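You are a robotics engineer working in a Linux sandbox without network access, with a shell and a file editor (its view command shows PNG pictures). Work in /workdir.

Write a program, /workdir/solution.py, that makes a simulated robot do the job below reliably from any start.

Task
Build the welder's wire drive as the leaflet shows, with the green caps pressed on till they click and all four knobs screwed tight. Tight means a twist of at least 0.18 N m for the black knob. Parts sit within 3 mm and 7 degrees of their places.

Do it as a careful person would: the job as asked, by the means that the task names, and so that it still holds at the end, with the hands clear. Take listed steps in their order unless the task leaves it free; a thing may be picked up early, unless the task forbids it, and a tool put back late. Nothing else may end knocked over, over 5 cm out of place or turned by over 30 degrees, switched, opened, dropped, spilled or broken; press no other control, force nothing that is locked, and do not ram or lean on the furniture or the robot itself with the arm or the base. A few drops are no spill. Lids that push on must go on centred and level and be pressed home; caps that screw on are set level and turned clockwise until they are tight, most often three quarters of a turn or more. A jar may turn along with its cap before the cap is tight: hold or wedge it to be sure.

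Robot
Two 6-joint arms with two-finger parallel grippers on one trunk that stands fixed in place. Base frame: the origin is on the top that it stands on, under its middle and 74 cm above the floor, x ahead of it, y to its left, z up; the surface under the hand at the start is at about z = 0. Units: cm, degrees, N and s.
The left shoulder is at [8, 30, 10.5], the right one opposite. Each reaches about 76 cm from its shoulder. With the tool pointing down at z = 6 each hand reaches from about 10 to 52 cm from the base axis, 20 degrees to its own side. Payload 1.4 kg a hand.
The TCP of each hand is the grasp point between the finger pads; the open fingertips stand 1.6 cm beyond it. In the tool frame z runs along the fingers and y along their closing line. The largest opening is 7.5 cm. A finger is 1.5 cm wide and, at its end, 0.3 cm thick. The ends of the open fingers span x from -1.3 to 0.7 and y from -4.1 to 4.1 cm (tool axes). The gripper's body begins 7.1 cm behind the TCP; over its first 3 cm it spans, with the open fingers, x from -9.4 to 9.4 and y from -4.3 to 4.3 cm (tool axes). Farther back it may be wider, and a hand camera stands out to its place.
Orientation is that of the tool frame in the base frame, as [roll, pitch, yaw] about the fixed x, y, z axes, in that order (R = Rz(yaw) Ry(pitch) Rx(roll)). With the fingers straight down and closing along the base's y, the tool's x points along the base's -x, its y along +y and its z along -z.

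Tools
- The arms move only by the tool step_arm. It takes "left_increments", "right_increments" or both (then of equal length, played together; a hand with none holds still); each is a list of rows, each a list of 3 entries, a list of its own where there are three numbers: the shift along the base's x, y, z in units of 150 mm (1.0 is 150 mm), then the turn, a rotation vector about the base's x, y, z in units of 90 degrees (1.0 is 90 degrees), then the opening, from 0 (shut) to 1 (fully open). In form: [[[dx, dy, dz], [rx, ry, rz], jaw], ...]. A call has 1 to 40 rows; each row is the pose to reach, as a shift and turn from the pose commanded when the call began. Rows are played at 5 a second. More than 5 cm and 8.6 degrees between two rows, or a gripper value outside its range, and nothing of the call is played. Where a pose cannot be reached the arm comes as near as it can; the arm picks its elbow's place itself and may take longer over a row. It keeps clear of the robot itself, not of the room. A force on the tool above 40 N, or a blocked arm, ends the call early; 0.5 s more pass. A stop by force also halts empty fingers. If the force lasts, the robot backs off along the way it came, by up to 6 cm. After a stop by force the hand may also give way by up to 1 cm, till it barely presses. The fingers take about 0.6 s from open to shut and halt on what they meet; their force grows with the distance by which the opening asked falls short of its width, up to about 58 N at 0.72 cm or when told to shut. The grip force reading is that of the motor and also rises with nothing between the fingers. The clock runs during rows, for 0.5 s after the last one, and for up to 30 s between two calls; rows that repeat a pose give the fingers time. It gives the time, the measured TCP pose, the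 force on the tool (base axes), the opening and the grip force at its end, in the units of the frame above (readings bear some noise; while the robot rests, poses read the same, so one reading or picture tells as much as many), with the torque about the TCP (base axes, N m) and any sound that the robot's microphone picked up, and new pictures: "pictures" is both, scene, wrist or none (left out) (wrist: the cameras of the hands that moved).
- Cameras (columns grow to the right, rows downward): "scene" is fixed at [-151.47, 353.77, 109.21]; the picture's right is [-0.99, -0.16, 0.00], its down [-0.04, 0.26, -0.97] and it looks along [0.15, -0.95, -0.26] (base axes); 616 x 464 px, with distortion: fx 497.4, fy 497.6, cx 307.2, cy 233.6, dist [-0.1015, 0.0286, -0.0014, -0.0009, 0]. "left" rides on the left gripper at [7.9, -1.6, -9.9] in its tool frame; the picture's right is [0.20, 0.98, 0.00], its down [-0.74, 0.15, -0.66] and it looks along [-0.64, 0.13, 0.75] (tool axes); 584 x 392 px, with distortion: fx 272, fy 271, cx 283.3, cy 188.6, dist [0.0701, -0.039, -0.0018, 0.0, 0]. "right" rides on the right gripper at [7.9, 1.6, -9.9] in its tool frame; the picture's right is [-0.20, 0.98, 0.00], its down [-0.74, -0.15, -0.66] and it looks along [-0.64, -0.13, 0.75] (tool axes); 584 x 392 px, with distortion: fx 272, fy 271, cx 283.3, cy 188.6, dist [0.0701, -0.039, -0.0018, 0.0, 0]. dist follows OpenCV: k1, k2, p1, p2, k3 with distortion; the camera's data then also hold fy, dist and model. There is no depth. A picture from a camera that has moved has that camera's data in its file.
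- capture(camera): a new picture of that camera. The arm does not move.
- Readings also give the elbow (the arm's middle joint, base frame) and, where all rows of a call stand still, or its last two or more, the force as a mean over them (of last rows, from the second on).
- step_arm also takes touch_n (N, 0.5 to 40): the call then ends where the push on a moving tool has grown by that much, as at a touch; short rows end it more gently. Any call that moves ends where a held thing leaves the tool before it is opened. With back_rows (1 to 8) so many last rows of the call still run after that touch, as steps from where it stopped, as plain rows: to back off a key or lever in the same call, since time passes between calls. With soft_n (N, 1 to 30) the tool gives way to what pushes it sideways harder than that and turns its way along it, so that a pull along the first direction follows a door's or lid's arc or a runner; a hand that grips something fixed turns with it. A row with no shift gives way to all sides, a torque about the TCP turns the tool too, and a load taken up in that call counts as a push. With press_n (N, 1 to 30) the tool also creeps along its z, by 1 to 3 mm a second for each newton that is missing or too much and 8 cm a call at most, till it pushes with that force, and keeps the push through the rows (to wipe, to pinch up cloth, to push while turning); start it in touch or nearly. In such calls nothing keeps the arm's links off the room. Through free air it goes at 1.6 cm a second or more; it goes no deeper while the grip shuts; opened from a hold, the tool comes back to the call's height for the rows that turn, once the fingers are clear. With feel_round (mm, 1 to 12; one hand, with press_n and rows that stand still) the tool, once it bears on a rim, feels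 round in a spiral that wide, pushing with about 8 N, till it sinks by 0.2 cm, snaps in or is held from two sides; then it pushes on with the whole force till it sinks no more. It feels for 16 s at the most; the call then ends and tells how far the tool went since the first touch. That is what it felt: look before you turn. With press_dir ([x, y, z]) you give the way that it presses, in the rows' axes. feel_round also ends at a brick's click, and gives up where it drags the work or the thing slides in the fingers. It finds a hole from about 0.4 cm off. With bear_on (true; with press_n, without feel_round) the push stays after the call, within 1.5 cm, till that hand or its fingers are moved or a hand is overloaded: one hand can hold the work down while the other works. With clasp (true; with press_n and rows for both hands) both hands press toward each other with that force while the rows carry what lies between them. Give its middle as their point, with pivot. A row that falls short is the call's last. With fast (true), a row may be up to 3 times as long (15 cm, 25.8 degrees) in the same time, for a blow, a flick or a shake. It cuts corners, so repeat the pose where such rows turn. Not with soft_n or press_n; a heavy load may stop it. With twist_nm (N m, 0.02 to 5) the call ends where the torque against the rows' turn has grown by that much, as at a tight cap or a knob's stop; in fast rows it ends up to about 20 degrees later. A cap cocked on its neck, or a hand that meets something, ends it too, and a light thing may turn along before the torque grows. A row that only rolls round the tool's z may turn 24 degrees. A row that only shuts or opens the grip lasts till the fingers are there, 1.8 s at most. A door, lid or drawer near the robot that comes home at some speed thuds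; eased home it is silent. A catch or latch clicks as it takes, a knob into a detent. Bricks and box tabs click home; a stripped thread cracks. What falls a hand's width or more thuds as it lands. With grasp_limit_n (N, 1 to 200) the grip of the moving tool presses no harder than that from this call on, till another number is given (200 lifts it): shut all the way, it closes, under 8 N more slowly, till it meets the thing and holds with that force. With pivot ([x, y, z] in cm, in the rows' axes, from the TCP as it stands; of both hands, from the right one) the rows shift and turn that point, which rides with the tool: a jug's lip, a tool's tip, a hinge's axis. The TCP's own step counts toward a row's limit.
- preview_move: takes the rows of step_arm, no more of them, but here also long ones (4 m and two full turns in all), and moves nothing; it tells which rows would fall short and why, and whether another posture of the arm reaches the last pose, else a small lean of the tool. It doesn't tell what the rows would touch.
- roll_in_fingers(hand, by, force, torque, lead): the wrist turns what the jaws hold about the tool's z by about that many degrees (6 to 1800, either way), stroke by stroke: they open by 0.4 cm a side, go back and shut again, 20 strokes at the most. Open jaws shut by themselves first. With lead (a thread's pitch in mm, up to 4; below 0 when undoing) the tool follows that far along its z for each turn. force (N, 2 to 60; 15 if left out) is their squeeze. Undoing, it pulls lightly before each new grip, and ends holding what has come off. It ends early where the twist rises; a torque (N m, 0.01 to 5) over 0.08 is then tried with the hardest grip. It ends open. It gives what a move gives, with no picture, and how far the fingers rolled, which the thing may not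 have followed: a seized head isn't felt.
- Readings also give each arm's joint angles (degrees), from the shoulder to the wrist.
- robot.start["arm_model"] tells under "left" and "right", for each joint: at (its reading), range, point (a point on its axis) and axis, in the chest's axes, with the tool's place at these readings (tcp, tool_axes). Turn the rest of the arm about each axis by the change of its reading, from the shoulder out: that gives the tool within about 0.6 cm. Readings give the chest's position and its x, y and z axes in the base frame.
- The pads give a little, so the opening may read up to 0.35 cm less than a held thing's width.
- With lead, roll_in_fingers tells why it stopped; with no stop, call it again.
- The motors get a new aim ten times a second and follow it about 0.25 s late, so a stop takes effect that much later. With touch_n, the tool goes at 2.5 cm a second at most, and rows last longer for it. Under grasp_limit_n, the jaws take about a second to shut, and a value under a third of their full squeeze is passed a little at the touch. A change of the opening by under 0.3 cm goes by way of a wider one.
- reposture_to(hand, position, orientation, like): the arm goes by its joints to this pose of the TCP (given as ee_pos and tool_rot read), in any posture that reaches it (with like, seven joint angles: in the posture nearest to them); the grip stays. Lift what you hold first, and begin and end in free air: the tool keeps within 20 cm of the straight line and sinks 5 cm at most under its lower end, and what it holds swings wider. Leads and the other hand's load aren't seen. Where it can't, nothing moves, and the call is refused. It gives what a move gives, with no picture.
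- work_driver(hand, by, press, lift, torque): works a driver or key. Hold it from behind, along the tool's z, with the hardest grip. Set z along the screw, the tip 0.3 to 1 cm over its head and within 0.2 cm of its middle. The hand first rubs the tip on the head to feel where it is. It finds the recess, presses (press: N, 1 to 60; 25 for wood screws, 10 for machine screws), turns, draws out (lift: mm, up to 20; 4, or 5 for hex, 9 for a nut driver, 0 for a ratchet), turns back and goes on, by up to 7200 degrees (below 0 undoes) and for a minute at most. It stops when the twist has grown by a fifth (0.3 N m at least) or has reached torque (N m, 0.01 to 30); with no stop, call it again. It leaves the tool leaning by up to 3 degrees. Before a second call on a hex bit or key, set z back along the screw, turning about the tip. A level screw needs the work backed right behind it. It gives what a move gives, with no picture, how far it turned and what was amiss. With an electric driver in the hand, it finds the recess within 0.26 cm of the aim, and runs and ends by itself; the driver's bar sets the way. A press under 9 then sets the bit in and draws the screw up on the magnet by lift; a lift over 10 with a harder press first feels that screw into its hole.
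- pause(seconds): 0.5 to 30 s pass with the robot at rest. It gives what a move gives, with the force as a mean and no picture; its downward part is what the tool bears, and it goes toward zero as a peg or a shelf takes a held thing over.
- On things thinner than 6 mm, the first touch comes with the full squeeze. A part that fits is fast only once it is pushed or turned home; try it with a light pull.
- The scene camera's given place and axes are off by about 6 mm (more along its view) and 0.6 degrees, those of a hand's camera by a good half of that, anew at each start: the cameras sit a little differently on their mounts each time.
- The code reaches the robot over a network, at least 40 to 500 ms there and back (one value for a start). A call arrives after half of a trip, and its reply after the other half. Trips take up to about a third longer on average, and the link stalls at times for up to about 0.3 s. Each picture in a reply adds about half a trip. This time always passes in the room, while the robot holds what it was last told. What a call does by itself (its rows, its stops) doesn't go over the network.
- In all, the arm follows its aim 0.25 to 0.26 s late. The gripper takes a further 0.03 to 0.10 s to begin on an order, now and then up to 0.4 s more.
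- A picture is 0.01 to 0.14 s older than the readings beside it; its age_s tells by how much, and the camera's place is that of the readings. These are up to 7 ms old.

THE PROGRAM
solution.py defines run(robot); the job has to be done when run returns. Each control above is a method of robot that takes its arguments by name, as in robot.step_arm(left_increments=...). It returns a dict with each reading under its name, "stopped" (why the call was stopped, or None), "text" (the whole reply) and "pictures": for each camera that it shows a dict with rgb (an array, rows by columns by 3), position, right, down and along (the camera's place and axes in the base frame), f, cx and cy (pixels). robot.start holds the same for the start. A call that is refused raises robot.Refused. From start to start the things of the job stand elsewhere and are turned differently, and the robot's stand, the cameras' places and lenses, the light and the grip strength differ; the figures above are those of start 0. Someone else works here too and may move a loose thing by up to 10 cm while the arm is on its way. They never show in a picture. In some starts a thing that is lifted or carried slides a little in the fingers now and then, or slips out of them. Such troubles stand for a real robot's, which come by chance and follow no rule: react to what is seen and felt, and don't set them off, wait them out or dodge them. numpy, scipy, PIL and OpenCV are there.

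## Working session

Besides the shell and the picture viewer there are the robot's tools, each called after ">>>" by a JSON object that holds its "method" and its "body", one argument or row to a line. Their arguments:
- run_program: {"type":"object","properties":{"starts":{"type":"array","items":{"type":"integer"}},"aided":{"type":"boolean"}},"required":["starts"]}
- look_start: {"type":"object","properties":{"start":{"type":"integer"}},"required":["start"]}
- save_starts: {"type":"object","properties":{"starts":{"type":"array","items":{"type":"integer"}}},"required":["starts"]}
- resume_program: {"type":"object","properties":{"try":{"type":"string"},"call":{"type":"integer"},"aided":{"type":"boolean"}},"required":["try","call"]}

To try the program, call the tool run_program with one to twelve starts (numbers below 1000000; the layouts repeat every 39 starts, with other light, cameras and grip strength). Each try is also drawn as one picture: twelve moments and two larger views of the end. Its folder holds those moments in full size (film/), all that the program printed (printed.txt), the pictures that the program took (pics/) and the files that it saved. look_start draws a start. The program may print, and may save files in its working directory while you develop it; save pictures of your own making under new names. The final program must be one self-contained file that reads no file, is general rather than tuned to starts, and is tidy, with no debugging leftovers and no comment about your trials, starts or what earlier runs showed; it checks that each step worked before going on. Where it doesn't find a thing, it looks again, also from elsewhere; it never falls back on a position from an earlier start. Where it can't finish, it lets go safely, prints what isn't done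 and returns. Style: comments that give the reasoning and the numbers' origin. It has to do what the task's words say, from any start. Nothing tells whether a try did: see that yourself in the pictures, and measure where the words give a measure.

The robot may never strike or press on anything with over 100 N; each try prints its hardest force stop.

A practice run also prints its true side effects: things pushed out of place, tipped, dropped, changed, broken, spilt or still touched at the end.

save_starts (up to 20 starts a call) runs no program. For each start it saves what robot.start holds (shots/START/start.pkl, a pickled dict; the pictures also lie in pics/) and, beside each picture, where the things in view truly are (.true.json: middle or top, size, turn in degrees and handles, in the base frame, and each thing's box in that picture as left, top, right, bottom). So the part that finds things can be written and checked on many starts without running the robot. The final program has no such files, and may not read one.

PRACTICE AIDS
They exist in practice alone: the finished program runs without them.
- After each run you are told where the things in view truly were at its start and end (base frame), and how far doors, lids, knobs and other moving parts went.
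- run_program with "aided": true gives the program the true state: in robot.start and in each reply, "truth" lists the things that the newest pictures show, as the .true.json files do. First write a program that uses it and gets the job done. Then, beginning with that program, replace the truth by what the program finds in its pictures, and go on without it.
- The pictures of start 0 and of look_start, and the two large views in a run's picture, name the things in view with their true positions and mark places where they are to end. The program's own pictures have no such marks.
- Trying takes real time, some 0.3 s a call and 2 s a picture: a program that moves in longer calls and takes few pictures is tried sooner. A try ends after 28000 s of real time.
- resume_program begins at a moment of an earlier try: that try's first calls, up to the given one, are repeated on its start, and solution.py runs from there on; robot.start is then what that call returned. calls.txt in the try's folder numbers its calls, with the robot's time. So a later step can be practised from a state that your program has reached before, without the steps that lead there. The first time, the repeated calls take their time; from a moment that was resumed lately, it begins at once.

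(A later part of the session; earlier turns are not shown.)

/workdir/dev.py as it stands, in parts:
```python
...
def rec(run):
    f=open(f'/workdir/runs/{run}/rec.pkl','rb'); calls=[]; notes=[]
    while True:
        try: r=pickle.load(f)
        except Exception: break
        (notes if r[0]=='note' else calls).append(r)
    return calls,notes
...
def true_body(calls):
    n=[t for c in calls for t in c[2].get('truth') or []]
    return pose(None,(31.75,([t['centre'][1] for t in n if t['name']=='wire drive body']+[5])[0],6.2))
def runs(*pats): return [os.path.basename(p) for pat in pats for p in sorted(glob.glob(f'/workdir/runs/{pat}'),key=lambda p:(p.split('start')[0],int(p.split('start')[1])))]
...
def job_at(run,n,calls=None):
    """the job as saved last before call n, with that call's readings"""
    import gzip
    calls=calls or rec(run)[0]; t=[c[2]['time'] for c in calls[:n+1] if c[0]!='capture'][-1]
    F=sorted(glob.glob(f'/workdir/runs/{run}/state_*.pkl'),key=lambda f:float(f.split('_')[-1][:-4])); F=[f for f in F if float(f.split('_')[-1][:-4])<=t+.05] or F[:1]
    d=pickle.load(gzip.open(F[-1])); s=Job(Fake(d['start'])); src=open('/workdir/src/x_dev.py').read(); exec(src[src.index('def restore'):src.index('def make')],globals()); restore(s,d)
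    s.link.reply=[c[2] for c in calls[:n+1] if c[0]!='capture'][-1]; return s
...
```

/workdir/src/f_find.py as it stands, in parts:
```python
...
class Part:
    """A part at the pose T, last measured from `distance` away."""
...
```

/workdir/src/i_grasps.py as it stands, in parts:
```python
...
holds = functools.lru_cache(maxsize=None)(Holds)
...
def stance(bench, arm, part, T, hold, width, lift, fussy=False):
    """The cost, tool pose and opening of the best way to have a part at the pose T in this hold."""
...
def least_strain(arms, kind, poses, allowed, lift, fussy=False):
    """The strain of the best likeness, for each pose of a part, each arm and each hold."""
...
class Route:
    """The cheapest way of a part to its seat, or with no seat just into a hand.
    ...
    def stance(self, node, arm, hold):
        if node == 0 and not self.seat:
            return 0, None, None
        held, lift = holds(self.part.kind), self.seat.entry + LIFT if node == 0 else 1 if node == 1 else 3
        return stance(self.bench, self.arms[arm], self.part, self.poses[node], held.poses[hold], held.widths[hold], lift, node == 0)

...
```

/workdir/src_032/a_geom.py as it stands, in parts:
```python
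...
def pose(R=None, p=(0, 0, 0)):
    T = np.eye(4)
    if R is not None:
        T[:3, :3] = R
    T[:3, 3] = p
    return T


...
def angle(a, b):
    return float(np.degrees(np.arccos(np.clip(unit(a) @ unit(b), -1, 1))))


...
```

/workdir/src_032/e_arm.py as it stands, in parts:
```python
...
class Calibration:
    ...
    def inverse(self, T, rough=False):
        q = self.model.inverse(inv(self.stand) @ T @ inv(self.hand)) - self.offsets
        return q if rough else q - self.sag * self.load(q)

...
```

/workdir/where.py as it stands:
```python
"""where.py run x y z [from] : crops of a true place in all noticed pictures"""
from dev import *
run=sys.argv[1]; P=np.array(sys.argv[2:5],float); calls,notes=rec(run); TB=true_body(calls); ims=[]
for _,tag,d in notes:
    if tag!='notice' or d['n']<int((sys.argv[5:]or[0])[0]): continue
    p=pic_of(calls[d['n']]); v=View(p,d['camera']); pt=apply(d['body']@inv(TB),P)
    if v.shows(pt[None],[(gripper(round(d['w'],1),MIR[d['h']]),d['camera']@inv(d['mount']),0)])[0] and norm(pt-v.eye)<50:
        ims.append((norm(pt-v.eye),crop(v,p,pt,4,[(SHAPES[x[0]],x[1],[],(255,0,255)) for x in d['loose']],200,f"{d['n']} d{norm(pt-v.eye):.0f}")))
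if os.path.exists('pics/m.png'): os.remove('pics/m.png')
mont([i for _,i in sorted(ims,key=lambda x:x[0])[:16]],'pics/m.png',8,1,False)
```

```bash
cd /workdir && grep -n -v "search\|  down\|  body\|  part\|  above\|  hold" runs/032_start26/log.txt | sed -n '/^[0-9]*:29[0-9] /,$p' | cut -c1-190 | head -90; cat t52.py t53.py
```

```text
158:291 541s c47   RESULT yellow sup 0.62 off 0.06 turn 3.1 TRUE [-0.01 -0.02  0.04] tilt 0 yaw 88.0
159:291 541s c47 STATE 540.7 call 374
160:293 548s c49 approach yellow [ 51.96 -52.7    1.37] 0 right cost 7.9 lean 23 score 10.1 [0.15 0.8 ] True TRUE [-0.15  0.35  0.03] tilt 0 yaw -130.0
161:296 553s c49   at grasp [-0.   -0.09  0.03]
164:306 568s c49   set down [25.93  4.41  2.18] [0.14 0.03 1.29] [-0.5, 0.1, 7.8]
165:307 570s c49 TROUBLE the yellow does not get down to the table
167:314 586s c50   set down [ 12.53 -62.37   1.71] [ 0.08 -0.08  1.6 ] [-0.9, 2.2, 11.6]
169:321 595s c50   set down [ 10.98 -62.52   1.69] [0.02 0.02 1.59] [0.1, 2.3, 10.2]
171:329 610s c50   set down [13.81 -7.78  1.41] [0.06 0.09 1.3 ] [-0.4, -3.4, 12.2]
173:337 620s c50   set down [12.72 -7.19  1.43] [ 0.23 -0.03  1.33] [-0.5, -0.4, 13.6]
175:345 631s c51   set down [13.94  2.07  1.51] [0.2  0.01 1.41] [-0.4, -1.4, 8.9]
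177:351 645s c51   set down [ 13.8  -62.81   1.81] [ 0.2  -0.06  1.69] [0.2, 1.0, 12.2]
179:359 662s c51   set down [15.37  2.46  1.58] [0.1  0.07 1.48] [0.9, 0.6, 9.4]
181:366 671s c51   set down [15.33 -7.65  1.6 ] [0.03 0.03 1.49] [-1.0, -4.6, 11.5]
182:367 673s c51 TROUBLE the yellow cannot be put down
184:374 687s c52   set down [ 11.98 -63.52   1.46] [-0.    0.07  1.51] [-0.5, -0.4, 6.6]
186:381 696s c52   set down [ 12.59 -64.2    1.5 ] [ 0.33 -0.49  1.57] [-0.6, 2.1, 8.2]
188:389 712s c53   set down [13.93  4.61  1.26] [0.32 0.75 1.35] [-0.3, -1.1, 4.8]
190:396 722s c53   set down [13.94 -5.13  1.23] [0.41 0.75 1.32] [-2.4, -2.9, 9.1]
192:402 735s c53   set down [ 12.55 -64.79   1.56] [ 0.15 -1.04  1.68] [-1.5, 5.4, 7.2]
194:409 750s c54   set down [13.85 -5.44  1.3 ] [0.24 0.95 1.41] [-1.8, -3.0, 8.2]
195:411 758s c54    >> stopped in row 31 (right hand): the held thing left the tool; the commanded pose is now the measured one | 
196:411 758s c54 LOST yellow [ 33.9  -42.78  12.47]
198:415 768s c57 approach yellow [ 33.94 -65.38   0.67] 2 right cost 13.8 lean 38 score 6.5 [0.52 3.13] True TRUE [ 0.08  0.9  -0.07] tilt 90 yaw 15.0
199:421 776s c57   at grasp [ 0.03 -0.01 -0.14]
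202:428 791s c58   set down [25.58  4.54  0.82] [ 0.02  0.12 -0.2 ] [0.2, 0.8, 2.5]
203:432 796s c58 STATE 796.5 call 539
204:434 802s c59 approach yellow [25.63  4.21  2.19] 0 right cost 4.3 lean 15 score 10.7 [ 0.69 15.  ] False TRUE [-0.11 -0.1   0.11] tilt 0 yaw -90.0
205:436 804s c59 approach yellow [25.6   4.29  2.19] 0 right cost 3.5 lean 7 score 13.9 [0.08 0.97] False TRUE [-0.08 -0.18  0.11] tilt 0 yaw -90.0
206:440 810s c59   at grasp [0.02 0.04 0.02]
208:443 814s c59 fit_in cost 0.9 lean 8 [ 45.  16.  92.  65.  85. -43.]
218:458 831s c60   RESULT yellow sup 0.58 off 0.06 turn 3.1 TRUE [-0.01  0.02  0.04] tilt 0 yaw -91.0
219:458 831s c60 STATE 830.8 call 565
220:460 843s c65 approach orange [ 36.76 -53.15   1.34] 1 right cost 15.9 lean 33 score 9.7 [ 1.1  33.16] True TRUE [ 0.04 -0.12 -0.74] tilt 90 yaw 1.0
221:462 847s c66 approach orange [ 36.62 -53.42   0.63] 1 right cost 10.0 lean 37 score 14.8 [ 1.46 33.13] True TRUE [ 0.19  0.14 -0.03] tilt 90 yaw 1.0
222:464 852s c68 approach orange [ 36.86 -53.38   0.65] 1 right cost 15.9 lean 0 score 13.1 [0.24 0.35] True TRUE [-0.05  0.1  -0.05] tilt 90 yaw 1.0
223:468 858s c68   at grasp [ 0.05  0.03 -0.  ]
226:475 869s c68   set down [ 21.23 -57.98   0.71] [ 0.05 -0.01  0.12] [0.5, -0.6, 0.8]
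227:479 874s c68 STATE 874.4 call 607
228:481 881s c69 approach orange [ 20.53 -58.13   0.66] 1 right cost 10.9 lean 45 score 11.1 [0.66 1.23] True TRUE [-0.42  0.14 -0.06] tilt 90 yaw -90.0
229:489 892s c70   at grasp [-0.06 -0.09 -0.04]
232:496 906s c70   set down [ 19.76 -58.04   0.28] [ 0.06 -0.04  0.2 ] [-0.5, 0.4, 2.2]
233:500 911s c70 STATE 911.0 call 628
234:502 915s c71 approach orange [ 19.88 -58.3    1.33] 0 right cost 3.3 lean 8 score 14.8 [0.47 7.27] False TRUE [0.04 0.2  0.07] tilt 0 yaw 91.0
235:505 920s c71   at grasp [-0.01  0.06 -0.02]
237:508 924s c71 fit_in cost 0.9 lean 7 [ 35.   6. 105.  64.  84. -55.]
243:517 940s c71     rub 0.60 0.09 [ 0.09 -0.04 -0.05] [-0.19  0.5  -0.04] [-4.8, -2.1, 1.5]
244:518 941s c71     rub 0.64 0.22 [-0.16  0.19 -0.5 ] [-0.22  0.1   0.11] [2.0, -0.1, 0.9]
245:518 941s c71   felt [-0.13  0.28  0.03] [2.0, -0.1, 0.9] [-0.16 -0.53 -0.07]
255:531 956s c72     rub 0.60 0.19 [ 0.19 -0.05  0.  ] [ 0.01  0.1  -0.09] [-2.5, -1.6, 1.3]
256:532 957s c72     rub 0.59 0.11 [-0.05  0.15  0.03] [ 0.08 -0.9  -0.08] [1.6, -0.9, 2.9]
257:533 959s c72     rub 0.63 0.26 [ 0.19 -0.18 -0.  ] [ 1.04 -0.19 -0.03] [-4.8, -1.1, 0.4]
258:534 961s c72     rub 0.60 0.23 [-0.02  0.23  0.02] [-0.24 -0.8  -0.26] [-1.4, -1.7, 1.0]
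259:535 963s c72     rub 0.59 0.09 [ 0.12 -0.12  0.01] [ 0.83 -0.59  0.14] [0.7, 1.2, 3.9]
260:536 964s c72     rub 0.66 0.21 [0.11 0.18 0.  ] [-0.11  0.3  -0.27] [-0.8, -2.2, 2.1]
261:537 966s c72     rub 0.68 0.29 [-0.26 -0.11 -0.04] [ 0.6  -0.9  -0.09] [1.5, 2.4, 2.5]
262:538 968s c72     rub 0.67 -0.06 [-0.06 -0.2  -0.08] [-0.08  0.99 -0.22] [-3.6, -0.5, 1.2]
263:539 970s c72     rub 0.83 0.40 [-0.38  0.12 -0.52] [-0.74 -0.11 -0.1 ] [2.7, -0.2, 0.9]
264:539 970s c72   felt [-0.23  0.16  0.31] [2.7, -0.2, 0.9] [-0.62 -0.5   0.02]
270:547 978s c72   RESULT orange sup 0.59 off 0.05 turn 2.1 TRUE [-0.01 -0.    0.05] tilt 0 yaw -90.0
271:547 978s c72 STATE 977.7 call 675
272:549 984s c75 approach steel [ 34.48 -42.51   1.43] 0 right cost 3.9 lean 0 score 12.6 [0.51 0.97] False TRUE [ 0.01 -0.07  0.07] tilt 0 yaw -116.0
273:554 991s c75   at grasp [-0.    0.07  0.07]
275:557 994s c75 fit_in cost 1.6 lean 0 [ 17.  -4. 115.  67.  90.  91.]
287:570 1013s c76   RESULT steel sup 0.57 off 0.08 turn 0.7 TRUE [-0.11 -0.   -0.02] tilt 0 yaw 93.0
288:570 1013s c76 STATE 1012.7 call 698
289:573 1022s c77 approach steel [52.87 17.59  0.64] 0 left cost 6.8 lean 23 score 13.8 [0.05 1.51] True TRUE [-0.37  0.16 -0.04] tilt 0 yaw 100.0
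290:580 1031s c77   at grasp [-0.04  0.08 -0.15]
293:588 1044s c77   set down [14.    4.43  0.09] [-0.01  0.14  0.12] [0.1, -1.3, 5.6]
294:592 1049s c77 STATE 1048.8 call 720
295:595 1058s c78 approach steel [13.95  4.46  0.61] 0 right cost 4.0 lean 0 score 15.1 [0.11 1.17] False TRUE [-0.02  0.04 -0.01] tilt 0 yaw 27.0
296:600 1065s c78   at grasp [0.04 0.12 0.09]
298:603 1068s c78 fit_in cost 1.6 lean 1 [ 47.  10. 100.  68.  91. -58.]
310:620 1090s c79   RESULT steel sup 0.49 off 0.09 turn 3.0 TRUE [ 0.09 -0.   -0.02] tilt 0 yaw 148.0
311:620 1090s c79 STATE 1090.5 call 748
312:622 1115s c83 approach roller [ 33.32 -34.81   1.46] 0 right cost 3.2 lean 8 score 13.0 [0.19 1.5 ] False TRUE [-0.04  0.13  0.04] tilt 0 yaw 140.0
313:626 1121s c83   at grasp [0.07 0.03 0.01]
315:629 1124s c83 fit_in cost 0.9 lean 7 [ 22.   6. 103.  62.  93.  20.]
319:631 1128s c84   carrier sup 0.54 len 412 [-0.07 -0.01  0.01]
327:641 1138s c84   carrier sup 0.52 len 326 [-0.05 -0.24 -0.  ]
329:646 1144s c84   carrier sup 0.54 len 415 [-0.04 -0.19 -0.  ]
330:646 1144s c84   RESULT roller sup 0.55 off 0.06 turn 2.3 TRUE [ 0.02 -0.02 -0.01] tilt 0 yaw 156.0
331:646 1144s c85 STATE 1144.3 call 855
332:649 1166s c87 TROUBLE the roller is not where it was
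333:649 1166s c87 STATE 1165.8 call 915
374:754 1488s c115 TROUBLE no roller can be found
375:754 1488s c115 STATE 1487.8 call 1020
416:859 1795s c143 TROUBLE no roller can be found
417:859 1795s c143 STATE 1794.8 call 1125
458:964 2096s c169 TROUBLE no roller can be found
"""t52.py run kind a b: distinct true places of a kind between calls a and b"""
from dev import *
run,kind,a,b=sys.argv[1:5]; calls,_=rec(run); P=[]
for n in range(int(a),min(int(b),len(calls))):
    for t in calls[n][2].get('truth') or []:
        if NAME.get(t['name'])==kind and t['centre'][2]<5:
            for p in P:
                if norm(np.array(t['centre'])-p[0])<.3: p[3].append(n); break
            else: P.append((np.array(t['centre']),t['tilt'],t['yaw'],[n]))
for p in P: print(*p[:3],p[3][0],'..',p[3][-8:])
"""t53.py run n kind : the most promising grasps and what is against them"""
from dev import *
run,n,kind=sys.argv[1:4]; s=job_at(run,int(n)); b=s.bench; H=holds(kind)
for p in b.loose:
    if p.kind!=kind: continue
    print(p.middle,p.rest,[(a.name,a.base) for a in s.arms]); T=(p.T@H.grasps).reshape(-1,4,4); W=np.tile(H.widths,len(H.grasps)); out=[]
    for a in s.arms:
        q=a.calibration.inverse(T); m=a.model.margin(q); st=strain(a,T,1)
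        for k in np.flatnonzero((m>-3)&(T[:,2,2]<-.3)):
            pts,r=a.bulk(q[k:k+1],round(W[k]+.8,1)); room=((b.clearance(pts,p,7)-r-np.minimum(.3*r,.35)))[0]; sunk=(np.maximum((1.3*r-b.floor.above_ground(pts,.5))*(1+r),0))[0]
            own=[own_room(b,a,a.calibration.inverse(backed(T[k:k+1],h)),round(W[k]+.8))[0] for h in (0,HOVER)]
            out.append((min(room.min()*3,min(own)-.5,.9-sunk.max(),(m[k]-3)/3),f'{a.name[0]} w{W[k]} lean {angle(T[k,:3,2],-Z):.0f} q {q[k].round()} margin {m[k]:.0f} strain {st[k]:.1f} room {room.min():.2f}@{room.argmin()} own {own[0]:.1f} {own[1]:.1f} sunk {sunk.max():.1f}@{sunk.argmax()} {k}',(pts,r,room,sunk)))
    for o in sorted(out,reverse=True)[:5]: print('  ',o[1])
print(a.model.range.tolist())
if os.environ.get('MAP'):
    f=b.floor; im=np.zeros((*f.bare.shape,3),'uint8'); im[f.bare]=(70,110,70); im[f.board>0]=(80,140,180); im[f.blocked>0]=(90,90,90); im[f.tall>0]=(60,60,140); im[f.beyond>0]=(30,30,60); im[f.leaflet>0]=(160,60,160)
    for sh,U in b.things(): im[cells_round(apply(U,sh.corners))]=(255,255,255)
    p=[p for p in b.loose if p.kind==kind][0]; c=np.array(cell_of(p.middle)); ims=[]
    for o in sorted(out,reverse=True)[:3]:
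        I=cv2.resize(im[c[0]-70:c[0]+30,c[1]-40:c[1]+60],None,fx=5,fy=5,interpolation=0); pts,r,room,sunk=o[2]
        for P,R,ro,su in zip(pts[0],r,room,sunk): cv2.circle(I,tuple(int(x) for x in ((P-p.middle)[1::-1]/CELL+[40,70])*5),int(R/CELL*5),(0,0,255) if ro<.1 else (255,0,0) if su>.5 else (0,255,255),1)
        ims.append(I[::-1,::-1])
    cv2.imwrite('pics/m.png',np.hstack(ims))
```

```bash
cd /workdir && grep "hold" runs/032_start26/log.txt | sed -n '/^29[0-9] /,/^41/p' | cut -c1-150; python see.py 032_start26 z 292 297 300 308; python t52.py 032_start26 roller 0 2000; tail -12 runs/032_start26/log.txt | cut -c1-200
```

```text
299 556s c49   hold w 3.89 sup 0.66 0.67 [ 0.08 -0.08 -0.25] [0.23 0.58 0.47]
301 562s c49   hold w 3.89 sup 0.61 0.63 [-0.01  0.01  0.05] [0.31 0.1  1.01]
310 580s c50   hold w 2.60 sup 0.13 0.23 [ 1.23  0.07 -0.69] [ 0.55 15.34  1.32]
317 590s c50   hold w 2.60 sup 0.21 0.23 [ 0.08 -0.14 -0.  ] [-0.14  0.01 -0.04]
324 604s c50   hold w 2.53 sup 0.24 0.29 [ 0.08 -0.04 -0.03] [-0.03 -0.02  0.04]
332 614s c50   hold w 2.53 sup 0.28 0.29 [ 0.01 -0.   -0.02] [-0.02 -0.02 -0.16]
340 625s c50   hold w 2.53 sup 0.25 0.32 [ 0.04  0.01 -0.08] [-0.05 -0.02 -0.11]
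348 641s c51   hold w 2.53 sup 0.25 0.30 [ 0.03 -0.   -0.07] [ 0.02 -0.01 -0.01]
355 657s c51   hold w 2.53 sup 0.28 0.30 [ 0.02  0.01 -0.04] [-0.07  0.02 -0.15]
362 666s c51   hold w 2.53 sup 0.28 0.29 [ 0.03  0.   -0.07] [-0.01  0.02 -0.08]
370 682s c52   hold w 2.53 sup 0.27 0.31 [ 0.03 -0.   -0.05] [-0.07  0.04 -0.25]
377 691s c52   hold w 2.51 sup 0.27 0.33 [ 0.03 -0.01 -0.05] [ 0.04  0.03 -0.13]
384 706s c53   hold w 2.51 sup 0.29 0.25 [ 0.07  0.   -0.13] [ 0.01  0.04 -0.05]
392 717s c53   hold w 2.51 sup 0.33 0.27 [ 0.06 -0.   -0.09] [0.15 0.01 0.4 ]
399 731s c53   hold w 2.51 sup 0.27 0.33 [ 0.02  0.   -0.04] [-0.03 -0.02 -0.04]
405 744s c54   hold w 2.51 sup 0.32 0.26 [ 0.05  0.   -0.1 ] [-0.03 -0.02 -0.05]
424 779s c57   hold w 3.89 sup 0.61 0.61 [-0.12  0.02 -0.13] [ 0.23  0.24 -0.3 ]
426 788s c58   hold w 3.89 sup 0.61 0.62 [ 0.01 -0.01 -0.03] [-0.51  0.04  0.48]
443 814s c59   hold w 1.13 sup 0.57 0.56 [-0.09 -0.04  0.06] [-0.34  0.4  -1.62]
445 816s c60   hold w 1.13 sup 0.56 0.57 [ 0.04  0.03 -0.03] [0.16 0.02 0.75]
453 825s c60   hold w 1.13 sup 0.47 0.51 [ 0.06  0.04 -0.06] [-0.13  0.04  0.09]
471 862s c68   hold w 2.90 sup 0.61 0.64 [-0.08 -0.04 -0.03] [-0.2  -0.46  0.04]
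473 866s c68   hold w 2.90 sup 0.62 0.63 [-0.03  0.01  0.03] [-0.41  0.02 -0.13]
492 896s c70   hold w 2.90 sup 0.61 0.61 [ 0.19 -0.   -0.48] [ 0.34  0.35 -1.01]
494 902s c70   hold w 2.90 sup 0.58 0.61 [-0.01 -0.03  0.03] [-0.37  0.02  0.1 ]
508 924s c71   hold w 1.13 sup 0.62 0.69 [-0.05 -0.03 -0.12] [ 0.15 -0.09  0.09]
510 931s c71   hold w 1.13 sup 0.49 0.50 [ 0.01  0.   -0.  ] [-0.03 -0.05  0.05]
521 943s c71   hold w 1.13 sup 0.35 0.49 [ 0.28  0.08 -0.74] [-1.23 -9.05  0.26]
523 945s c71   hold w 1.13 sup 0.40 0.56 [-0.12 -0.04  0.47] [ 0.26  7.32 -0.56]
542 972s c72   hold w 1.13 sup 0.42 0.46 [-0.  0. -0.] [-0.01 -0.03 -0.32]
557 994s c75   hold w 3.52 sup 0.67 0.67 [ 0.14 -0.   -0.22] [ 0.23 -0.1   0.53]
559 1000s c75   hold w 3.52 sup 0.65 0.65 [ 0.   -0.01 -0.  ] [0.04 0.02 0.3 ]
565 1007s c75   hold w 3.52 sup 0.45 0.45 [-0.01  0.02  0.01] [ 0.03 -0.1   1.09]
583 1035s c77   hold w 3.61 sup 0.62 0.62 [ 0.05  0.01 -0.26] [-0.13 -0.74  0.22]
585 1039s c77   hold w 3.61 sup 0.63 0.63 [ 0.01 -0.01 -0.02] [-0.15 -0.13  0.07]
603 1068s c78   hold w 3.54 sup 0.65 0.65 [ 0.05  0.   -0.1 ] [-0.12 -0.49 -0.37]
605 1073s c79   hold w 3.54 sup 0.68 0.68 [ 0.01 -0.   -0.03] [ 0.03 -0.1  -0.91]
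615 1084s c79   hold w 3.54 sup 0.60 0.60 [ 0.03 -0.   -0.04] [ 0.01 -0.05  1.2 ]
629 1124s c83   hold w 2.90 sup 0.75 0.77 [ 0.02 -0.01 -0.06] [ 0.3  -0.43 -0.48]
631 1128s c83   hold w 2.90 sup 0.63 0.67 [ 0.01  0.01 -0.02] [-0.2  -0.05 -2.01]
641 1138s c84   hold w 2.90 sup 0.45 0.48 [ 0.01  0.   -0.02] [-0.11 -0.09 -1.68]
[ 32.9 -34.4   1.5] 0 140.0 0 .. [593, 594, 622, 623, 624, 625, 626, 627]
[16.7 25.2  0.6] 0 -90.0 14 .. [609, 610, 611, 612, 613, 614, 620, 621]
[ 7.  26.3  0.6] 0 -92.0 649 .. [986, 987, 988, 989, 990, 991, 1039, 1040]
1051 2333s c195 search roller
1055 2342s c196 TROUBLE there is no way to take the roller
1055 2342s c197 STATE 2342.2 call 1321
1055 2342s c197 Traceback (most recent call last):
  File "solution.py", line 2250, in run
    try: s.build(); print('ALL DONE')
         ~~~~~~~^^
  File "solution.py", line 2149, in build
    raise Trouble(f"the {kind} gives too much trouble")
<run_path>.Trouble: the roller gives too much trouble

1055 2342s c197 END 13
```

View /workdir/pics/m.png

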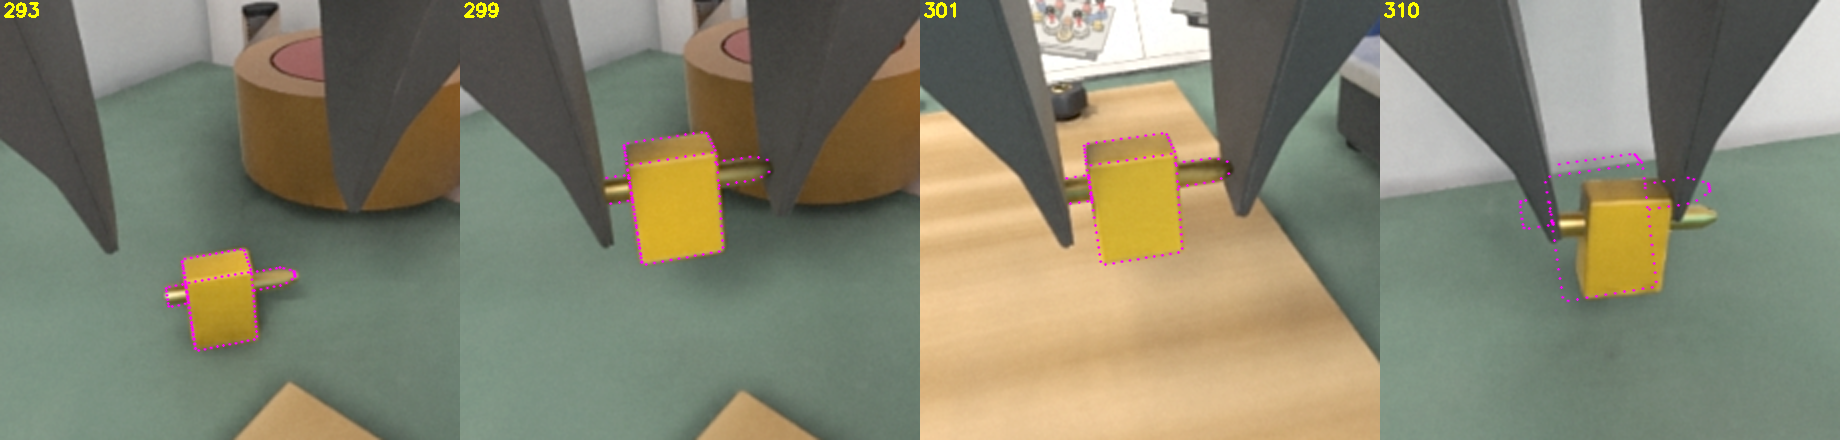

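```bash
cd /workdir && sed -i 's/crop(v,p,pt,4,/crop(v,p,pt,float(os.environ.get("CM",4)),/' where.py && CM=8 python where.py 032_start26 7 26.3 0.6 649; python t53.py 032_start26 1040 roller; python t52.py 032_start29 cap 0 2000;  python t53.py 032_start29 700 cap
```

```text
[ 18.4 -22.5   0.7] 0 64.0 0 .. [645, 646, 647, 648, 649, 650, 651, 652]
[ 44.5 -84.8   0.7] 180 -70.0 2 .. [707, 708, 709, 710, 711, 712, 713, 714]Traceback (most recent call last):
  File "/workdir/t53.py", line 14, in <module>
    print(a.model.range.tolist())
          ^
NameError: name 'a' is not defined
Traceback (most recent call last):
  File "/workdir/t53.py", line 14, in <module>
    print(a.model.range.tolist())
          ^
NameError: name 'a' is not defined
```

View /workdir/pics/m.png

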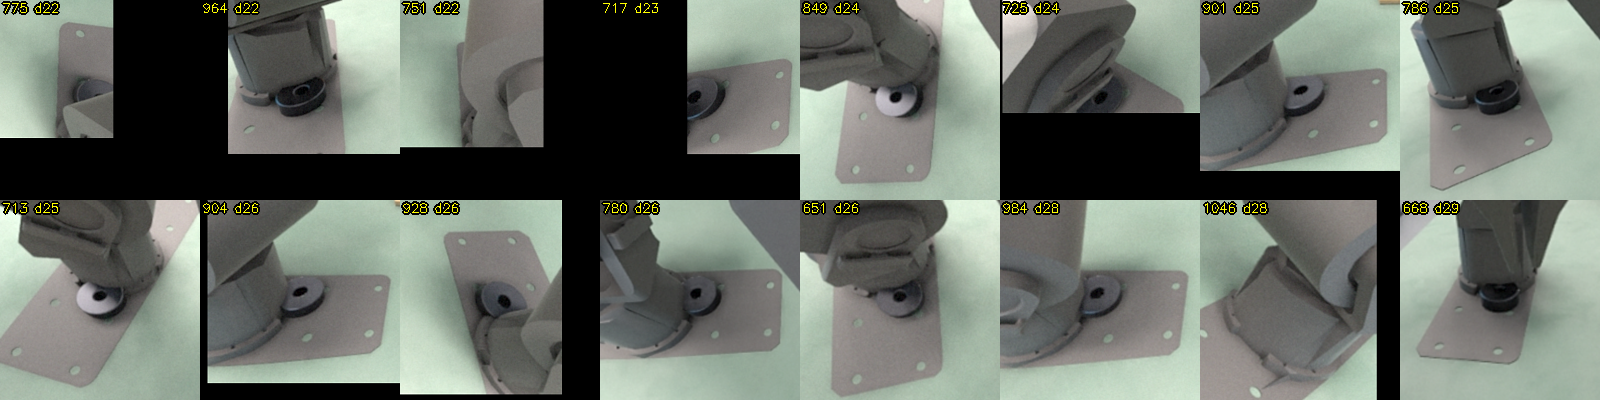

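```bash
cd /workdir && sed -n '/^67[0-9] /,/^70[0-9] /p' runs/032_start29/log.txt | cut -c1-170 | head -40; sed -n '/^def job_at/,/^def /p' dev.py; for n in 677 680 684; do python t53.py 032_start29 $n cap; done; cat t49.py; CM=10 python where.py 032_start29 44.5 -84.8 0.7
```

```text
670 1252s c148   body sup 0.48 [ 0.01 -0.01  0.02] [0.28 0.21 0.14]
670 1252s c148   carrier sup 0.66 len 392 [-0.01  0.27 -0.03]
673 1256s c148    >> None | heard: snap
673 1256s c148   press [ 0.07 -0.04  0.07] [2.6, -1.6, 7.6]
677 1260s c148   body sup 0.48 [-0.03 -0.06  0.02] [ 0.25  0.29 -0.11]
677 1260s c148   carrier sup 0.66 len 381 [-0.01  0.27 -0.04]
677 1260s c148   RESULT cap sup 0.78 off 0.07 turn 0.5 
677 1260s c149 STATE 1260.5 call 690
679 1268s c150 TROUBLE there is no way to take the cap
679 1268s c150 STATE 1267.6 call 692
681 1272s c152 TROUBLE there is no way to take the cap
681 1272s c152 STATE 1271.7 call 695
683 1277s c153 TROUBLE there is no way to take the cap
683 1277s c154 STATE 1276.8 call 703
683 1277s c154 search cap
687 1286s c156 TROUBLE there is no way to take the cap
687 1286s c156 STATE 1286.0 call 713
689 1291s c157 TROUBLE there is no way to take the cap
689 1291s c157 STATE 1291.1 call 721
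691 1296s c159 TROUBLE there is no way to take the cap
691 1296s c159 STATE 1296.4 call 729
691 1296s c159 search cap
695 1307s c161 TROUBLE there is no way to take the cap
695 1307s c161 STATE 1306.8 call 739
697 1312s c163 TROUBLE there is no way to take the cap
697 1312s c163 STATE 1312.1 call 747
699 1317s c164 TROUBLE there is no way to take the cap
699 1317s c165 STATE 1317.1 call 755
699 1317s c165 search cap
703 1326s c167 TROUBLE there is no way to take the cap
def job_at(run,n,calls=None):
    """the job as saved last before call n, with that call's readings"""
    import gzip
    calls=calls or rec(run)[0]; t=[c[2]['time'] for c in calls[:n+1] if c[0]!='capture'][-1]
    F=sorted(glob.glob(f'/workdir/runs/{run}/state_*.pkl'),key=lambda f:float(f.split('_')[-1][:-4])); F=[f for f in F if float(f.split('_')[-1][:-4])<=t+.05] or F[:1]
    d=pickle.load(gzip.open(F[-1])); s=Job(Fake(d['start'])); src=open('/workdir/src/x_dev.py').read(); exec(src[src.index('def restore'):src.index('def make')],globals()); restore(s,d)
    s.link.reply=[c[2] for c in calls[:n+1] if c[0]!='capture'][-1]; return s
def log(*a): pass
[ 43.84 -84.81   0.63] 2 [('right', array([  2.82, -30.61,  -0.07]))]
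   r w1.8 lean 50 q [-50.  72.  29.  39. 117.  55.] margin 27 strain inf room 5.08@96 own 18.5 17.5 sunk 0.7@47 3128
   r w1.8 lean 50 q [-56.  67.  40.  28.  90.  30.] margin 38 strain 4.4 room 6.32@8 own 18.1 16.8 sunk 0.7@47 2280
   r w1.8 lean 50 q [-53.  66.  41.  29. 103.  42.] margin 39 strain 4.4 room 6.32@9 own 18.0 16.8 sunk 0.7@47 2704
   r w1.8 lean 50 q [-51.  67.  40.  28.  93. -32.] margin 38 strain 4.4 room 6.76@48 own 18.0 16.8 sunk 2.4@96 1196
   r w1.8 lean 50 q [-57.  71.  30.  39.  66. -57.] margin 28 strain 6.5 room 2.91@96 own 18.4 17.5 sunk 2.4@96 348
[[-148.0, 173.0], [-88.0, 118.0], [2.0, 175.0], [-88.0, 88.0], [2.0, 178.0], [-118.0, 118.0]]
[ 44.19 -84.9    0.65] 2 [('right', array([  2.82, -30.61,  -0.07]))]
   r w1.8 lean 50 q [-50.  73.  26.  40. 116.  53.] margin 24 strain inf room 5.09@96 own 18.6 17.6 sunk 0.7@47 3128
   r w1.8 lean 50 q [-56.  69.  36.  30.  89.  29.] margin 34 strain 4.8 room 6.08@8 own 18.2 17.0 sunk 0.7@47 2280
   r w1.8 lean 50 q [-53.  67.  39.  30. 102.  41.] margin 37 strain 4.5 room 5.76@9 own 18.1 16.9 sunk 0.7@47 2704
   r w1.8 lean 50 q [-51.  68.  38.  29.  92. -33.] margin 36 strain 4.5 room 6.24@44 own 18.2 16.9 sunk 2.3@96 1196
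   r w1.8 lean 50 q [-54.  67.  39.  30.  78. -45.] margin 37 strain 4.5 room 6.12@48 own 18.1 16.9 sunk 2.3@96 772
[[-148.0, 173.0], [-88.0, 118.0], [2.0, 175.0], [-88.0, 88.0], [2.0, 178.0], [-118.0, 118.0]]
"""offline routes for all parts from the first saved state"""
from dev import *
from multiprocessing import Pool
cv2.setNumThreads(1)
def one(run):
    calls,notes=rec(run)
    try: s=job_at(run,0,calls)
    except Exception as e: return run+' no state'
    b=s.bench; out=[run+str(s.missing())+f' {len(b.loose)}']; arms=s.arms
    for a in b.arms: a.aim=PARK
    for seat in leaflet():
        G=seat.pose(b.body); t0=time.process_time()
        P=[p for p in b.loose if p.kind==seat.kind]
        if P:
            p=min(P,key=lambda p:norm(p.middle-G[:3,3])); line=f'  {seat.kind:9s} {p.middle.round(1)} b{apply(inv(b.body),p.middle)[:2].round()} r{p.rest}'; worst=0
            for hop in range(4):
                r=Route(b,arms,p,seat); worst=max(worst,r.cost)
                if r.cost==np.inf: line+=f' NONE {r.costs[0].min():.1f} {r.costs[1].min():.1f}'; break
                line+=f' | {r.arm.name[0]} c{r.cost:.1f} l{angle((p.T@r.hold)[:3,2],-Z):.0f} p{angle(r.hold[:3,2],-Z):.0f} w{r.width}'
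                if r.stop is None: break
                p.T=r.stop; line+=f' ->{p.middle.round()[:2]}r{p.rest}'
            b.loose.remove(p)
            if worst>float(os.environ.get('TH',14)): out.append(line+f' {time.process_time()-t0:.0f}s')
        seat.part=Part(seat.kind,G); b.built.append(seat.part)
        if seat.kind=='knob':
            try: a,T=stroke(b,arms,seat.part,KNOB_OPENING); out[0]+=f' {a.name[0]}{len(T)*8}/{angle(T[0][:3,2],-Z):.0f}'
            except Trouble: out[0]+=' NOSTROKE'
    return '\n'.join(out)
if __name__=='__main__': print('\n'.join(Pool(2).map(one,runs(*sys.argv[1:]),1)))Traceback (most recent call last):
  File "/workdir/t53.py", line 14, in <module>
    print(a.model.range.tolist())
          ^
NameError: name 'a' is not defined
Traceback (most recent call last):
  File "/workdir/where.py", line 10, in <module>
    mont([i for _,i in sorted(ims,key=lambda x:x[0])[:16]],'pics/m.png',8,1,False)
    ~~~~^^^^^^^^^^^^^^^^^^^^^^^^^^^^^^^^^^^^^^^^^^^^^^^^^^^^^^^^^^^^^^^^^^^^^^^^^^
  File "/workdir/mont.py", line 10, in mont
    H=max(i.shape[0] for i in ims); W=max(i.shape[1] for i in ims)
ValueError: max() iterable argument is empty
```

View /workdir/pics/m.png

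```text
The path /workdir/pics/m.png does not exist. Please provide a valid path.
```

```bash
cd /workdir && cat > t60.py <<'E'
"""t60.py run n kind : stance cost of every hold at the part, at low caution, and routes"""
from dev import *
run,n,kind=sys.argv[1:4]; s=job_at(run,int(n)); b=s.bench; H=holds(kind)
seat=[x for x in s.seats if x.kind==kind and not x.part][0]
if seat.on and not seat.on.part: seat.on.part=Part('arm',seat.on.pose(b.body))
for p in [p for p in b.loose if p.kind==kind]:
  for b.caution in 1,.7:
    r=Route(b,s.arms,p,None); r2=Route(b,s.arms,p,seat); print(p.middle,p.rest,'caution',b.caution,'hand',r.cost,'seat',r2.cost)
    out=[]
    for a in range(len(s.arms)):
        for h in np.flatnonzero(least_strain(s.arms,kind,r.poses,True,1)[1,a]<np.inf):
            c,T,o=r.stance(1,a,h)
            if c<np.inf: out.append((round(c,1),s.arms[a].name,H.widths[h],H.risks[h],round(angle(T[:3,2],-Z)),s.arms[a].calibration.inverse(T).round(),H.above_table[:,:,h].any(1)))
    for o in sorted(out,key=lambda o:o[0])[:4]: print('   ',*o)
E
python t60.py 032_start29 680 cap; cat src/e_arm.py
```

```text
[ 44.19 -84.9    0.65] 2 caution 1 hand inf seat inf
    10.5 right 1.8 3.0 50 [-53.  67.  39.  30. 102.  41.] [False False False]
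[ 44.19 -84.9    0.65] 2 caution 0.7 hand inf seat inf
    10.5 right 1.8 3.0 50 [-53.  67.  39.  30. 102.  41.] [False False False]


# ----------------------------------------------------------------------------
# An arm. Poses are given as they truly are; the calibration turns them into motor readings.
# ----------------------------------------------------------------------------
ELBOW, HAND = 6, 14  # where these begin in an arm's list of balls


class Trouble(Exception):
    """A step did not work; the caller looks again and tries anew."""


class Calibration:
    """How the true arm differs from its readings, learnt from pictures of the drive's body."""

    # One sigma of: six joint offsets, four sags in degrees per N m, the hand's shift and turn, and the stand's.
    # The stand is loose sideways because the first sight of the body, errors and all, fixes the map's frame.
    SPREAD = np.r_[[2.5] * 6, 0.1, 0.1, 0.6, 0.6, [0.15] * 3, [0.4] * 3, 2.5, 2.5, 0.25, 0.7, 0.7, 4]

    def __init__(self, model):
        self.model = model
        self.sightings = []
        self.adopt(np.zeros(len(self.SPREAD)))

    def adopt(self, state):
        self.state, errors = state, state * self.SPREAD
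        self.offsets, self.sag = errors[:6], np.pad(errors[6:10], 1)
        self.hand = moved(np.eye(4), errors[10:16], np.zeros(3))
        self.stand = moved(np.eye(4), errors[16:], self.model.base)

    def load(self, q):
        """Roughly the torque of the arm's weight on each joint in N m: four masses of 0.7 to 1.4 kg."""
        model, frames = self.model, self.model.frames(q)
        masses = ((1, 1.4, model.points[1:3].mean(0)), (2, 1.0, model.points[2:4].mean(0)),
                  (3, 0.85, model.points[4]), (5, 0.7, apply(model.tool, (-4, 0, -10))))
        torques = []
        for joint, frame in enumerate(frames):
            pivot = apply(frame, model.points[joint])
            lever = sum(mass * (apply(frames[link], at) - pivot) for link, mass, at in masses if link >= joint)
            torques.append(0.0981 * np.sum(np.cross(Z, lever) * (frame[..., :3, :3] @ model.axes[joint]), -1))
        return np.stack(torques, -1)

    def forward(self, q):
        return self.stand @ self.model.forward(q + self.offsets + self.sag * self.load(q)) @ self.hand

    def inverse(self, T, rough=False):
        q = self.model.inverse(inv(self.stand) @ T @ inv(self.hand)) - self.offsets
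        return q if rough else q - self.sag * self.load(q)

    def learn(self, q, T, about, information):
        """Add that the tool was truly at T, as judged from a thing at `about`, and fit all sightings anew."""
        play = spread_of(0.06, 0.15, about - T[:3, 3])  # the joints' play, which no model can take up
        doubt = inv(information + 1e-6 * np.eye(6)) + play @ play.T
        self.sightings.append((q, T, about, inv(np.linalg.cholesky(doubt))))
        joints, poses, points, weights = map(np.array, zip(*self.sightings))

        def misfit(state):
            self.adopt(state)
            errors = self.forward(joints) @ inv(poses)
            misses = np.hstack([apply(errors, points[:, None])[:, 0] - points, rotvec(errors)])
            return np.r_[(weights @ misses[..., None]).ravel(), state]

        self.adopt(least_squares(misfit, self.state, method="lm", ftol=1e-3).x)


class Arm:
    def __init__(self, link, name):
        self.link, self.name = link, name
        self.mirror = 1 if name == "right" else -1
        start = link.reply
        chest = pose(np.array(start["chest axes"]).T, start["chest position"])
        self.model = Kinematics(start["arm_model"][name], chest)
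        self.calibration = Calibration(self.model)
        self.aim, self.opening = self.joints, self.width
        self.held = self.hold = None  # a part in the fingers, and the tool's pose in that part's frame
        picture = start["pictures"][name]
        axes = Rotation.from_matrix(np.array([picture[key] for key in ("right", "down", "along")]).T).as_matrix()
        self.mount = inv(self.read_pose) @ pose(axes, picture["position"])
        self.mounts = []
        self.view = self.find_mount(picture)

    def reading(self, key):
        return self.link.reply[f"{self.name}_{key}"]

    @property
    def read_pose(self):
        return pose(Rotation.from_euler("xyz", self.reading("tool_rot"), degrees=True).as_matrix(), self.reading("ee_pos"))

    @property
    def joints(self):
        return self.model.inverse(self.read_pose)

    @property
    def tool(self):
        return self.calibration.forward(self.joints)

    @property
    def width(self):
        return self.reading("width")

    @property
    def base(self):
        return apply(self.calibration.stand, self.model.base)

    def fingers(self, view, margin=0.08):
        """The gripper as it blocks this view."""
        return gripper(round(self.width, 1), self.mirror), view.camera @ inv(self.mount), margin

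    def blockers(self, view):
        return [self.fingers(view)] + ([(self.held.shape, self.held.T, 0.1)] if self.held else [])

    def find_mount(self, picture):
        """Find where the camera truly sits on the hand from the fingers' outline in its picture."""
        view, shape = View(picture, self.mount), gripper(round(self.width, 2), self.mirror)
        match = view.fit(shape, np.eye(4), spread_of(0.3, 0.2, shape.middle - view.eye))
        self.mounts.append((match.support, inv(match.T) @ self.mount))
        self.mount = max(self.mounts, key=lambda found: found[0])[1]
        return view.seen_from(self.tool @ self.mount)

    def picture(self):
        return self.link.robot.capture(camera=self.name)["pictures"][self.name]

    def look(self):
        self.view = View(self.picture(), self.tool @ self.mount)
        return self.view

    def balls(self, q, width, as_read=False):
        """The centres and radii of balls that make up the arm: one for its foot, five for the upper arm, then the rest."""
        frames = self.model.frames(q if as_read else q + self.calibration.offsets)
        stand, tool = (np.eye(4), self.model.forward(q)) if as_read else (self.calibration.stand, self.calibration.forward(q))
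        joints = np.stack([apply(stand @ frames[n], self.model.points[n]) for n in range(5)], -2)
        along, hand = np.r_[0, np.arange(1, 3, 0.2), 3, 3.5, 4], hand_balls(width, self.mirror)
        links = np.maximum(1 - abs(along[:, None] - np.arange(5)), 0) @ joints
        radii = np.interp(along, (0, 1, 1.2, 1.4, 1.6, 2.8, 3), (5.0, 4.6, 4.0, 4.0, 3.3, 3.2, 4.0))
        return np.concatenate([links, apply(tool, hand[:, :3])], -2), np.r_[radii, hand[:, 3]]

    def bulk(self, q, width):
        """The balls that have to keep off the room. The links bulge to 5.5 cm at their motors."""
        points, radii = self.balls(q, width)
        radii[:HAND] = 5.5
        return points[..., ELBOW:, :], radii[ELBOW:]

    def rows(self, postures, opening):
        """Postures as the rows of a call. They count from the last command, the `aim`."""
        start, jaw = self.model.forward(self.aim), float(np.clip(opening / 7.5, 0, 1))
        return {f"{self.name}_increments": [[((T - start)[:3, 3] / 15).tolist(), (rotvec(T @ inv(start)) / 90).tolist(), jaw]
                                            for T in self.model.forward(np.array(postures))]}

    def may_pass(self, tools, opening):
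        """Ask the robot whether it would let the tool through a few poses. Three rows before them lead there in free air."""
        way = self.calibration.inverse(np.array(tools))
        lead = np.linspace(self.aim, [way[0, 0], 0, 100, 70, 90, way[0, 5]], 4)[1:]
        with contextlib.suppress(self.link.robot.Refused):
            return not re.match("[^(]*[4-9]", self.link.robot.preview_move(**self.rows([*lead, *way], opening))["text"])

    def play(self, postures, opening=None, **options):
        """Play postures, and tell whether all were played."""
        self.opening = self.opening if opening is None else opening
        for first in range(0, len(postures), 40):
            batch = np.array(postures[first:first + 40])
            reply = self.link.call("step_arm", **self.rows(batch, self.opening), **options)
            if reply["stopped"] or "out of reach" in reply["text"]:
                self.aim = self.joints
                return False
            self.aim = batch[-1]
        return True

    def follow(self, corners, opening=None):
        """Go through these postures on straight lines in joint space, within the limits of a row."""
        postures, start = [], self.aim
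        for end in corners:
            poses = self.model.forward(np.linspace(start, end, 9))
            count = int(8 * max(max(np.divide(gap(A, B), (4.0, 7.5))) for A, B in zip(poses, poses[1:]))) + 1
            postures += list(np.linspace(start, end, count + 1)[1:])
            start = end
        whole = self.play(postures + postures[-1:] * max(5 - len(postures), 1), opening)
        # No reading gives the command, but in free air a joint comes to rest within 1.3 degrees of it.
        self.aim = np.clip(self.aim, self.joints - 1.3, self.joints + 1.3)
        return whole

    def slide(self, T, step=1.0, rest=0, **options):
        """Go to T on a straight line, so many cm a row, and stay there for `rest` rows."""
        start = self.calibration.forward(self.aim)
        count = int(max(np.divide(gap(start, T), (step, 6.0)))) + 1
        poses = np.array([blend(start, T, min(n / count, 1)) for n in range(1, count + rest + 1)])
        postures = list(itertools.takewhile(lambda q: self.model.margin(q) > -2, self.calibration.inverse(poses)))
        return self.play(postures, **options) and len(postures) == len(poses)

    def shift(self, by, step=0.4, **options):
        """Move the command by so much, into whatever may be in the way."""
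        return self.slide(shifted(self.calibration.forward(self.aim), by), step, **options)

    def rub(self):
        """Rub with about 3 N on what the tool bears on, along a growing seven-pointed star. Tells whether it sank in."""
        start, middle, swing = self.tool, -0.65 * Z, 0.6
        for n in range(16):
            way, radius = rot(Z, 1080 / 7 * n) @ X, 0.17 + 0.015 * n
            self.slide(shifted(start, middle + swing * way), 0.25)
            went = self.tool[:3, 3] - start[:3, 3]
            log('    rub', f'{swing:.2f} {went @ way:.2f}', went, rotvec(self.tool @ inv(start)), self.reading('wrist_force'))
            if went[2] < -0.25:
                return True
            # Friction shortens the strokes and the soft wrist slants them, so the command learns to make up for both.
            swing = np.clip(swing + 0.5 * (radius - went @ way), 0.4, 1.3)
            middle = np.clip(middle - 0.25 * went * [1, 1, 0], -0.65, 0.65)
        return False

    def reach(self, T, tolerance=0.1):
        """Go to T, and work off what friction leaves of the way. More than 1.5 cm in all is not friction."""
        whole, added = self.slide(T, rest=1), 0
        for n in range(7):
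            short = T[:3, 3] - self.tool[:3, 3]
            added += short
            if not whole or norm(short) < tolerance + 0.04 * max(n - 2, 0) or norm(added) > 1.5:
                break
            whole = self.play([self.aim + self.calibration.inverse(T) - self.joints] * 2)
        return whole

    def raised(self, q, height):
        """The posture with the tool lifted from the shoulder, which no limit of the wrist can hinder."""
        return q - np.degrees(height / norm(self.model.forward(q)[:2, 3] - self.model.base[:2])) * np.eye(6)[1]

    def grip(self, opening, **options):
        return self.play([self.aim], opening, **options)


class Link:
    """The robot, its newest readings, and how many caps it has heard click on and not pop off again."""

    def __init__(self, robot):
        self.robot, self.reply, self.clicks = robot, robot.start, 0

    def call(self, control, **arguments):
        try:
            self.reply = getattr(self.robot, control)(**arguments)
        except self.robot.Refused as refusal:
            raise Trouble(f"{control} was refused: {refusal}") from refusal
        heard = " ".join(re.findall("heard:.*", self.reply["text"]))
        self.clicks += len(re.findall("snap|click", heard)) - heard.count("pop")
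        return self.reply
```

```bash
cd /workdir && cat ed.py; python t52.py 032_start29 gear 0 300; grep -v search runs/032_start29/log.txt | sed -n '/^10[0-9] /,/^2[89][0-9] /p' | cut -c1-170 | head -20; python - <<'E'
from dev import *
calls,_=rec('032_start29'); print(true_body(calls)[:3,3])
print({t['name'] for c in calls[:200] for t in c[2].get('truth') or []})
E
```

```text
def sub(f,a,b):
    f='/workdir/src/'+f; s=open(f).read(); assert s.count(a)==1,(f,a,s.count(a)); open(f,'w').write(s.replace(a,b))
def cut(f,a,b,new):
    f='/workdir/src/'+f; s=open(f).read(); assert s.count(a)==1,(f,a,s.count(a)); i=s.index(a); j=s.index(b,i+1) if b else len(s); open(f,'w').write(s[:i]+new+s[j:])
[ 17.9 -51.1   0.6] 0 -66.0 0 .. [83, 84, 85, 86, 87, 88, 89, 90]
[ 18.7 -37.3   0.6] 0 -72.0 8 .. [271, 272, 273, 274, 275, 276, 277, 278]
[ 17.7 -51.3   4.9] 0 -66.0 91 .. [91, 92]
[ 17.4 -37.8   4.6] 1 -72.0 279 .. [279, 280]
100 221s c30   down -0.40 [0.09 0.04 0.04] [0.4, 0.4, 5.6]
101 221s c30   hold w 4.56 sup 0.49 0.49 [ 0.02  0.   -0.03] [ 0.   -0.08 -0.01]
101 221s c30   body sup 0.54 [ 0.12  0.   -0.13] [0.18 0.23 0.1 ]
101 221s c30   part [0.02 0.06 0.07] tilt 0.3 
106 227s c30   body sup 0.55 [-0.   -0.06 -0.09] [-0.24  0.04 -0.1 ]
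106 227s c30   RESULT gear sup 0.63 off 0.08 turn 0.6 
106 227s c30 STATE 226.9 call 106
109 239s c32 TROUBLE the gear is not where it was
109 239s c32 STATE 238.7 call 111
189 442s c69 TROUBLE no gear can be found
189 442s c69 STATE 442.2 call 191
270 654s c103 TROUBLE no gear can be found
270 654s c104 STATE 654.3 call 272
272 661s c105 approach gear [ 17.53 -37.59   0.67] 0 right cost 9.1 lean 23 score 9.5 [0.26 0.59] False 
277 668s c105   at grasp [-0.02  0.05  0.02]
280 671s c106   hold w 4.41 sup 0.63 0.63 [ 0.08 -0.01 -0.04] [-0.03  0.1   0.21]
[31.75  5.    6.2 ]
{'yellow wire guide', 'black knob', 'grooved steel roller', 'red tensioner', 'brass pinion', 'blue pressure arm', 'orange middle guide', 'black pressure roller', 'white drive gear', 'green axle cap'}
```

```bash
cd /workdir && python - <<'E'
s=open('dev.py').read()
s=s.replace("f=open(f'/workdir/runs/{run}/rec.pkl','rb'); calls=[]; notes=[]","global LAST; LAST=int(run.split('start')[1])%39\n    f=open(f'/workdir/runs/{run}/rec.pkl','rb'); calls=[]; notes=[]")
s=s.replace("if t['name']=='wire drive body']+[5])[0]","if t['name']=='wire drive body']+[y for y,L in {15:[0],0:[8],-5:[7,17,19,22,31,35,36],-15:[3,9,10,14,15,16,24,26,28,34,37,38],-35:[2,4,5,11,12,18,20,30,33],-45:[23,29]}.items() if LAST in L]+[5])[0]")
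open('dev.py','w').write(s)
E
CM=6 python where.py 032_start29 18.7 -37.3 0.6 100; cp pics/m.png pics/m2.png; python t47.py 032_start29 109
```

```text
109
```

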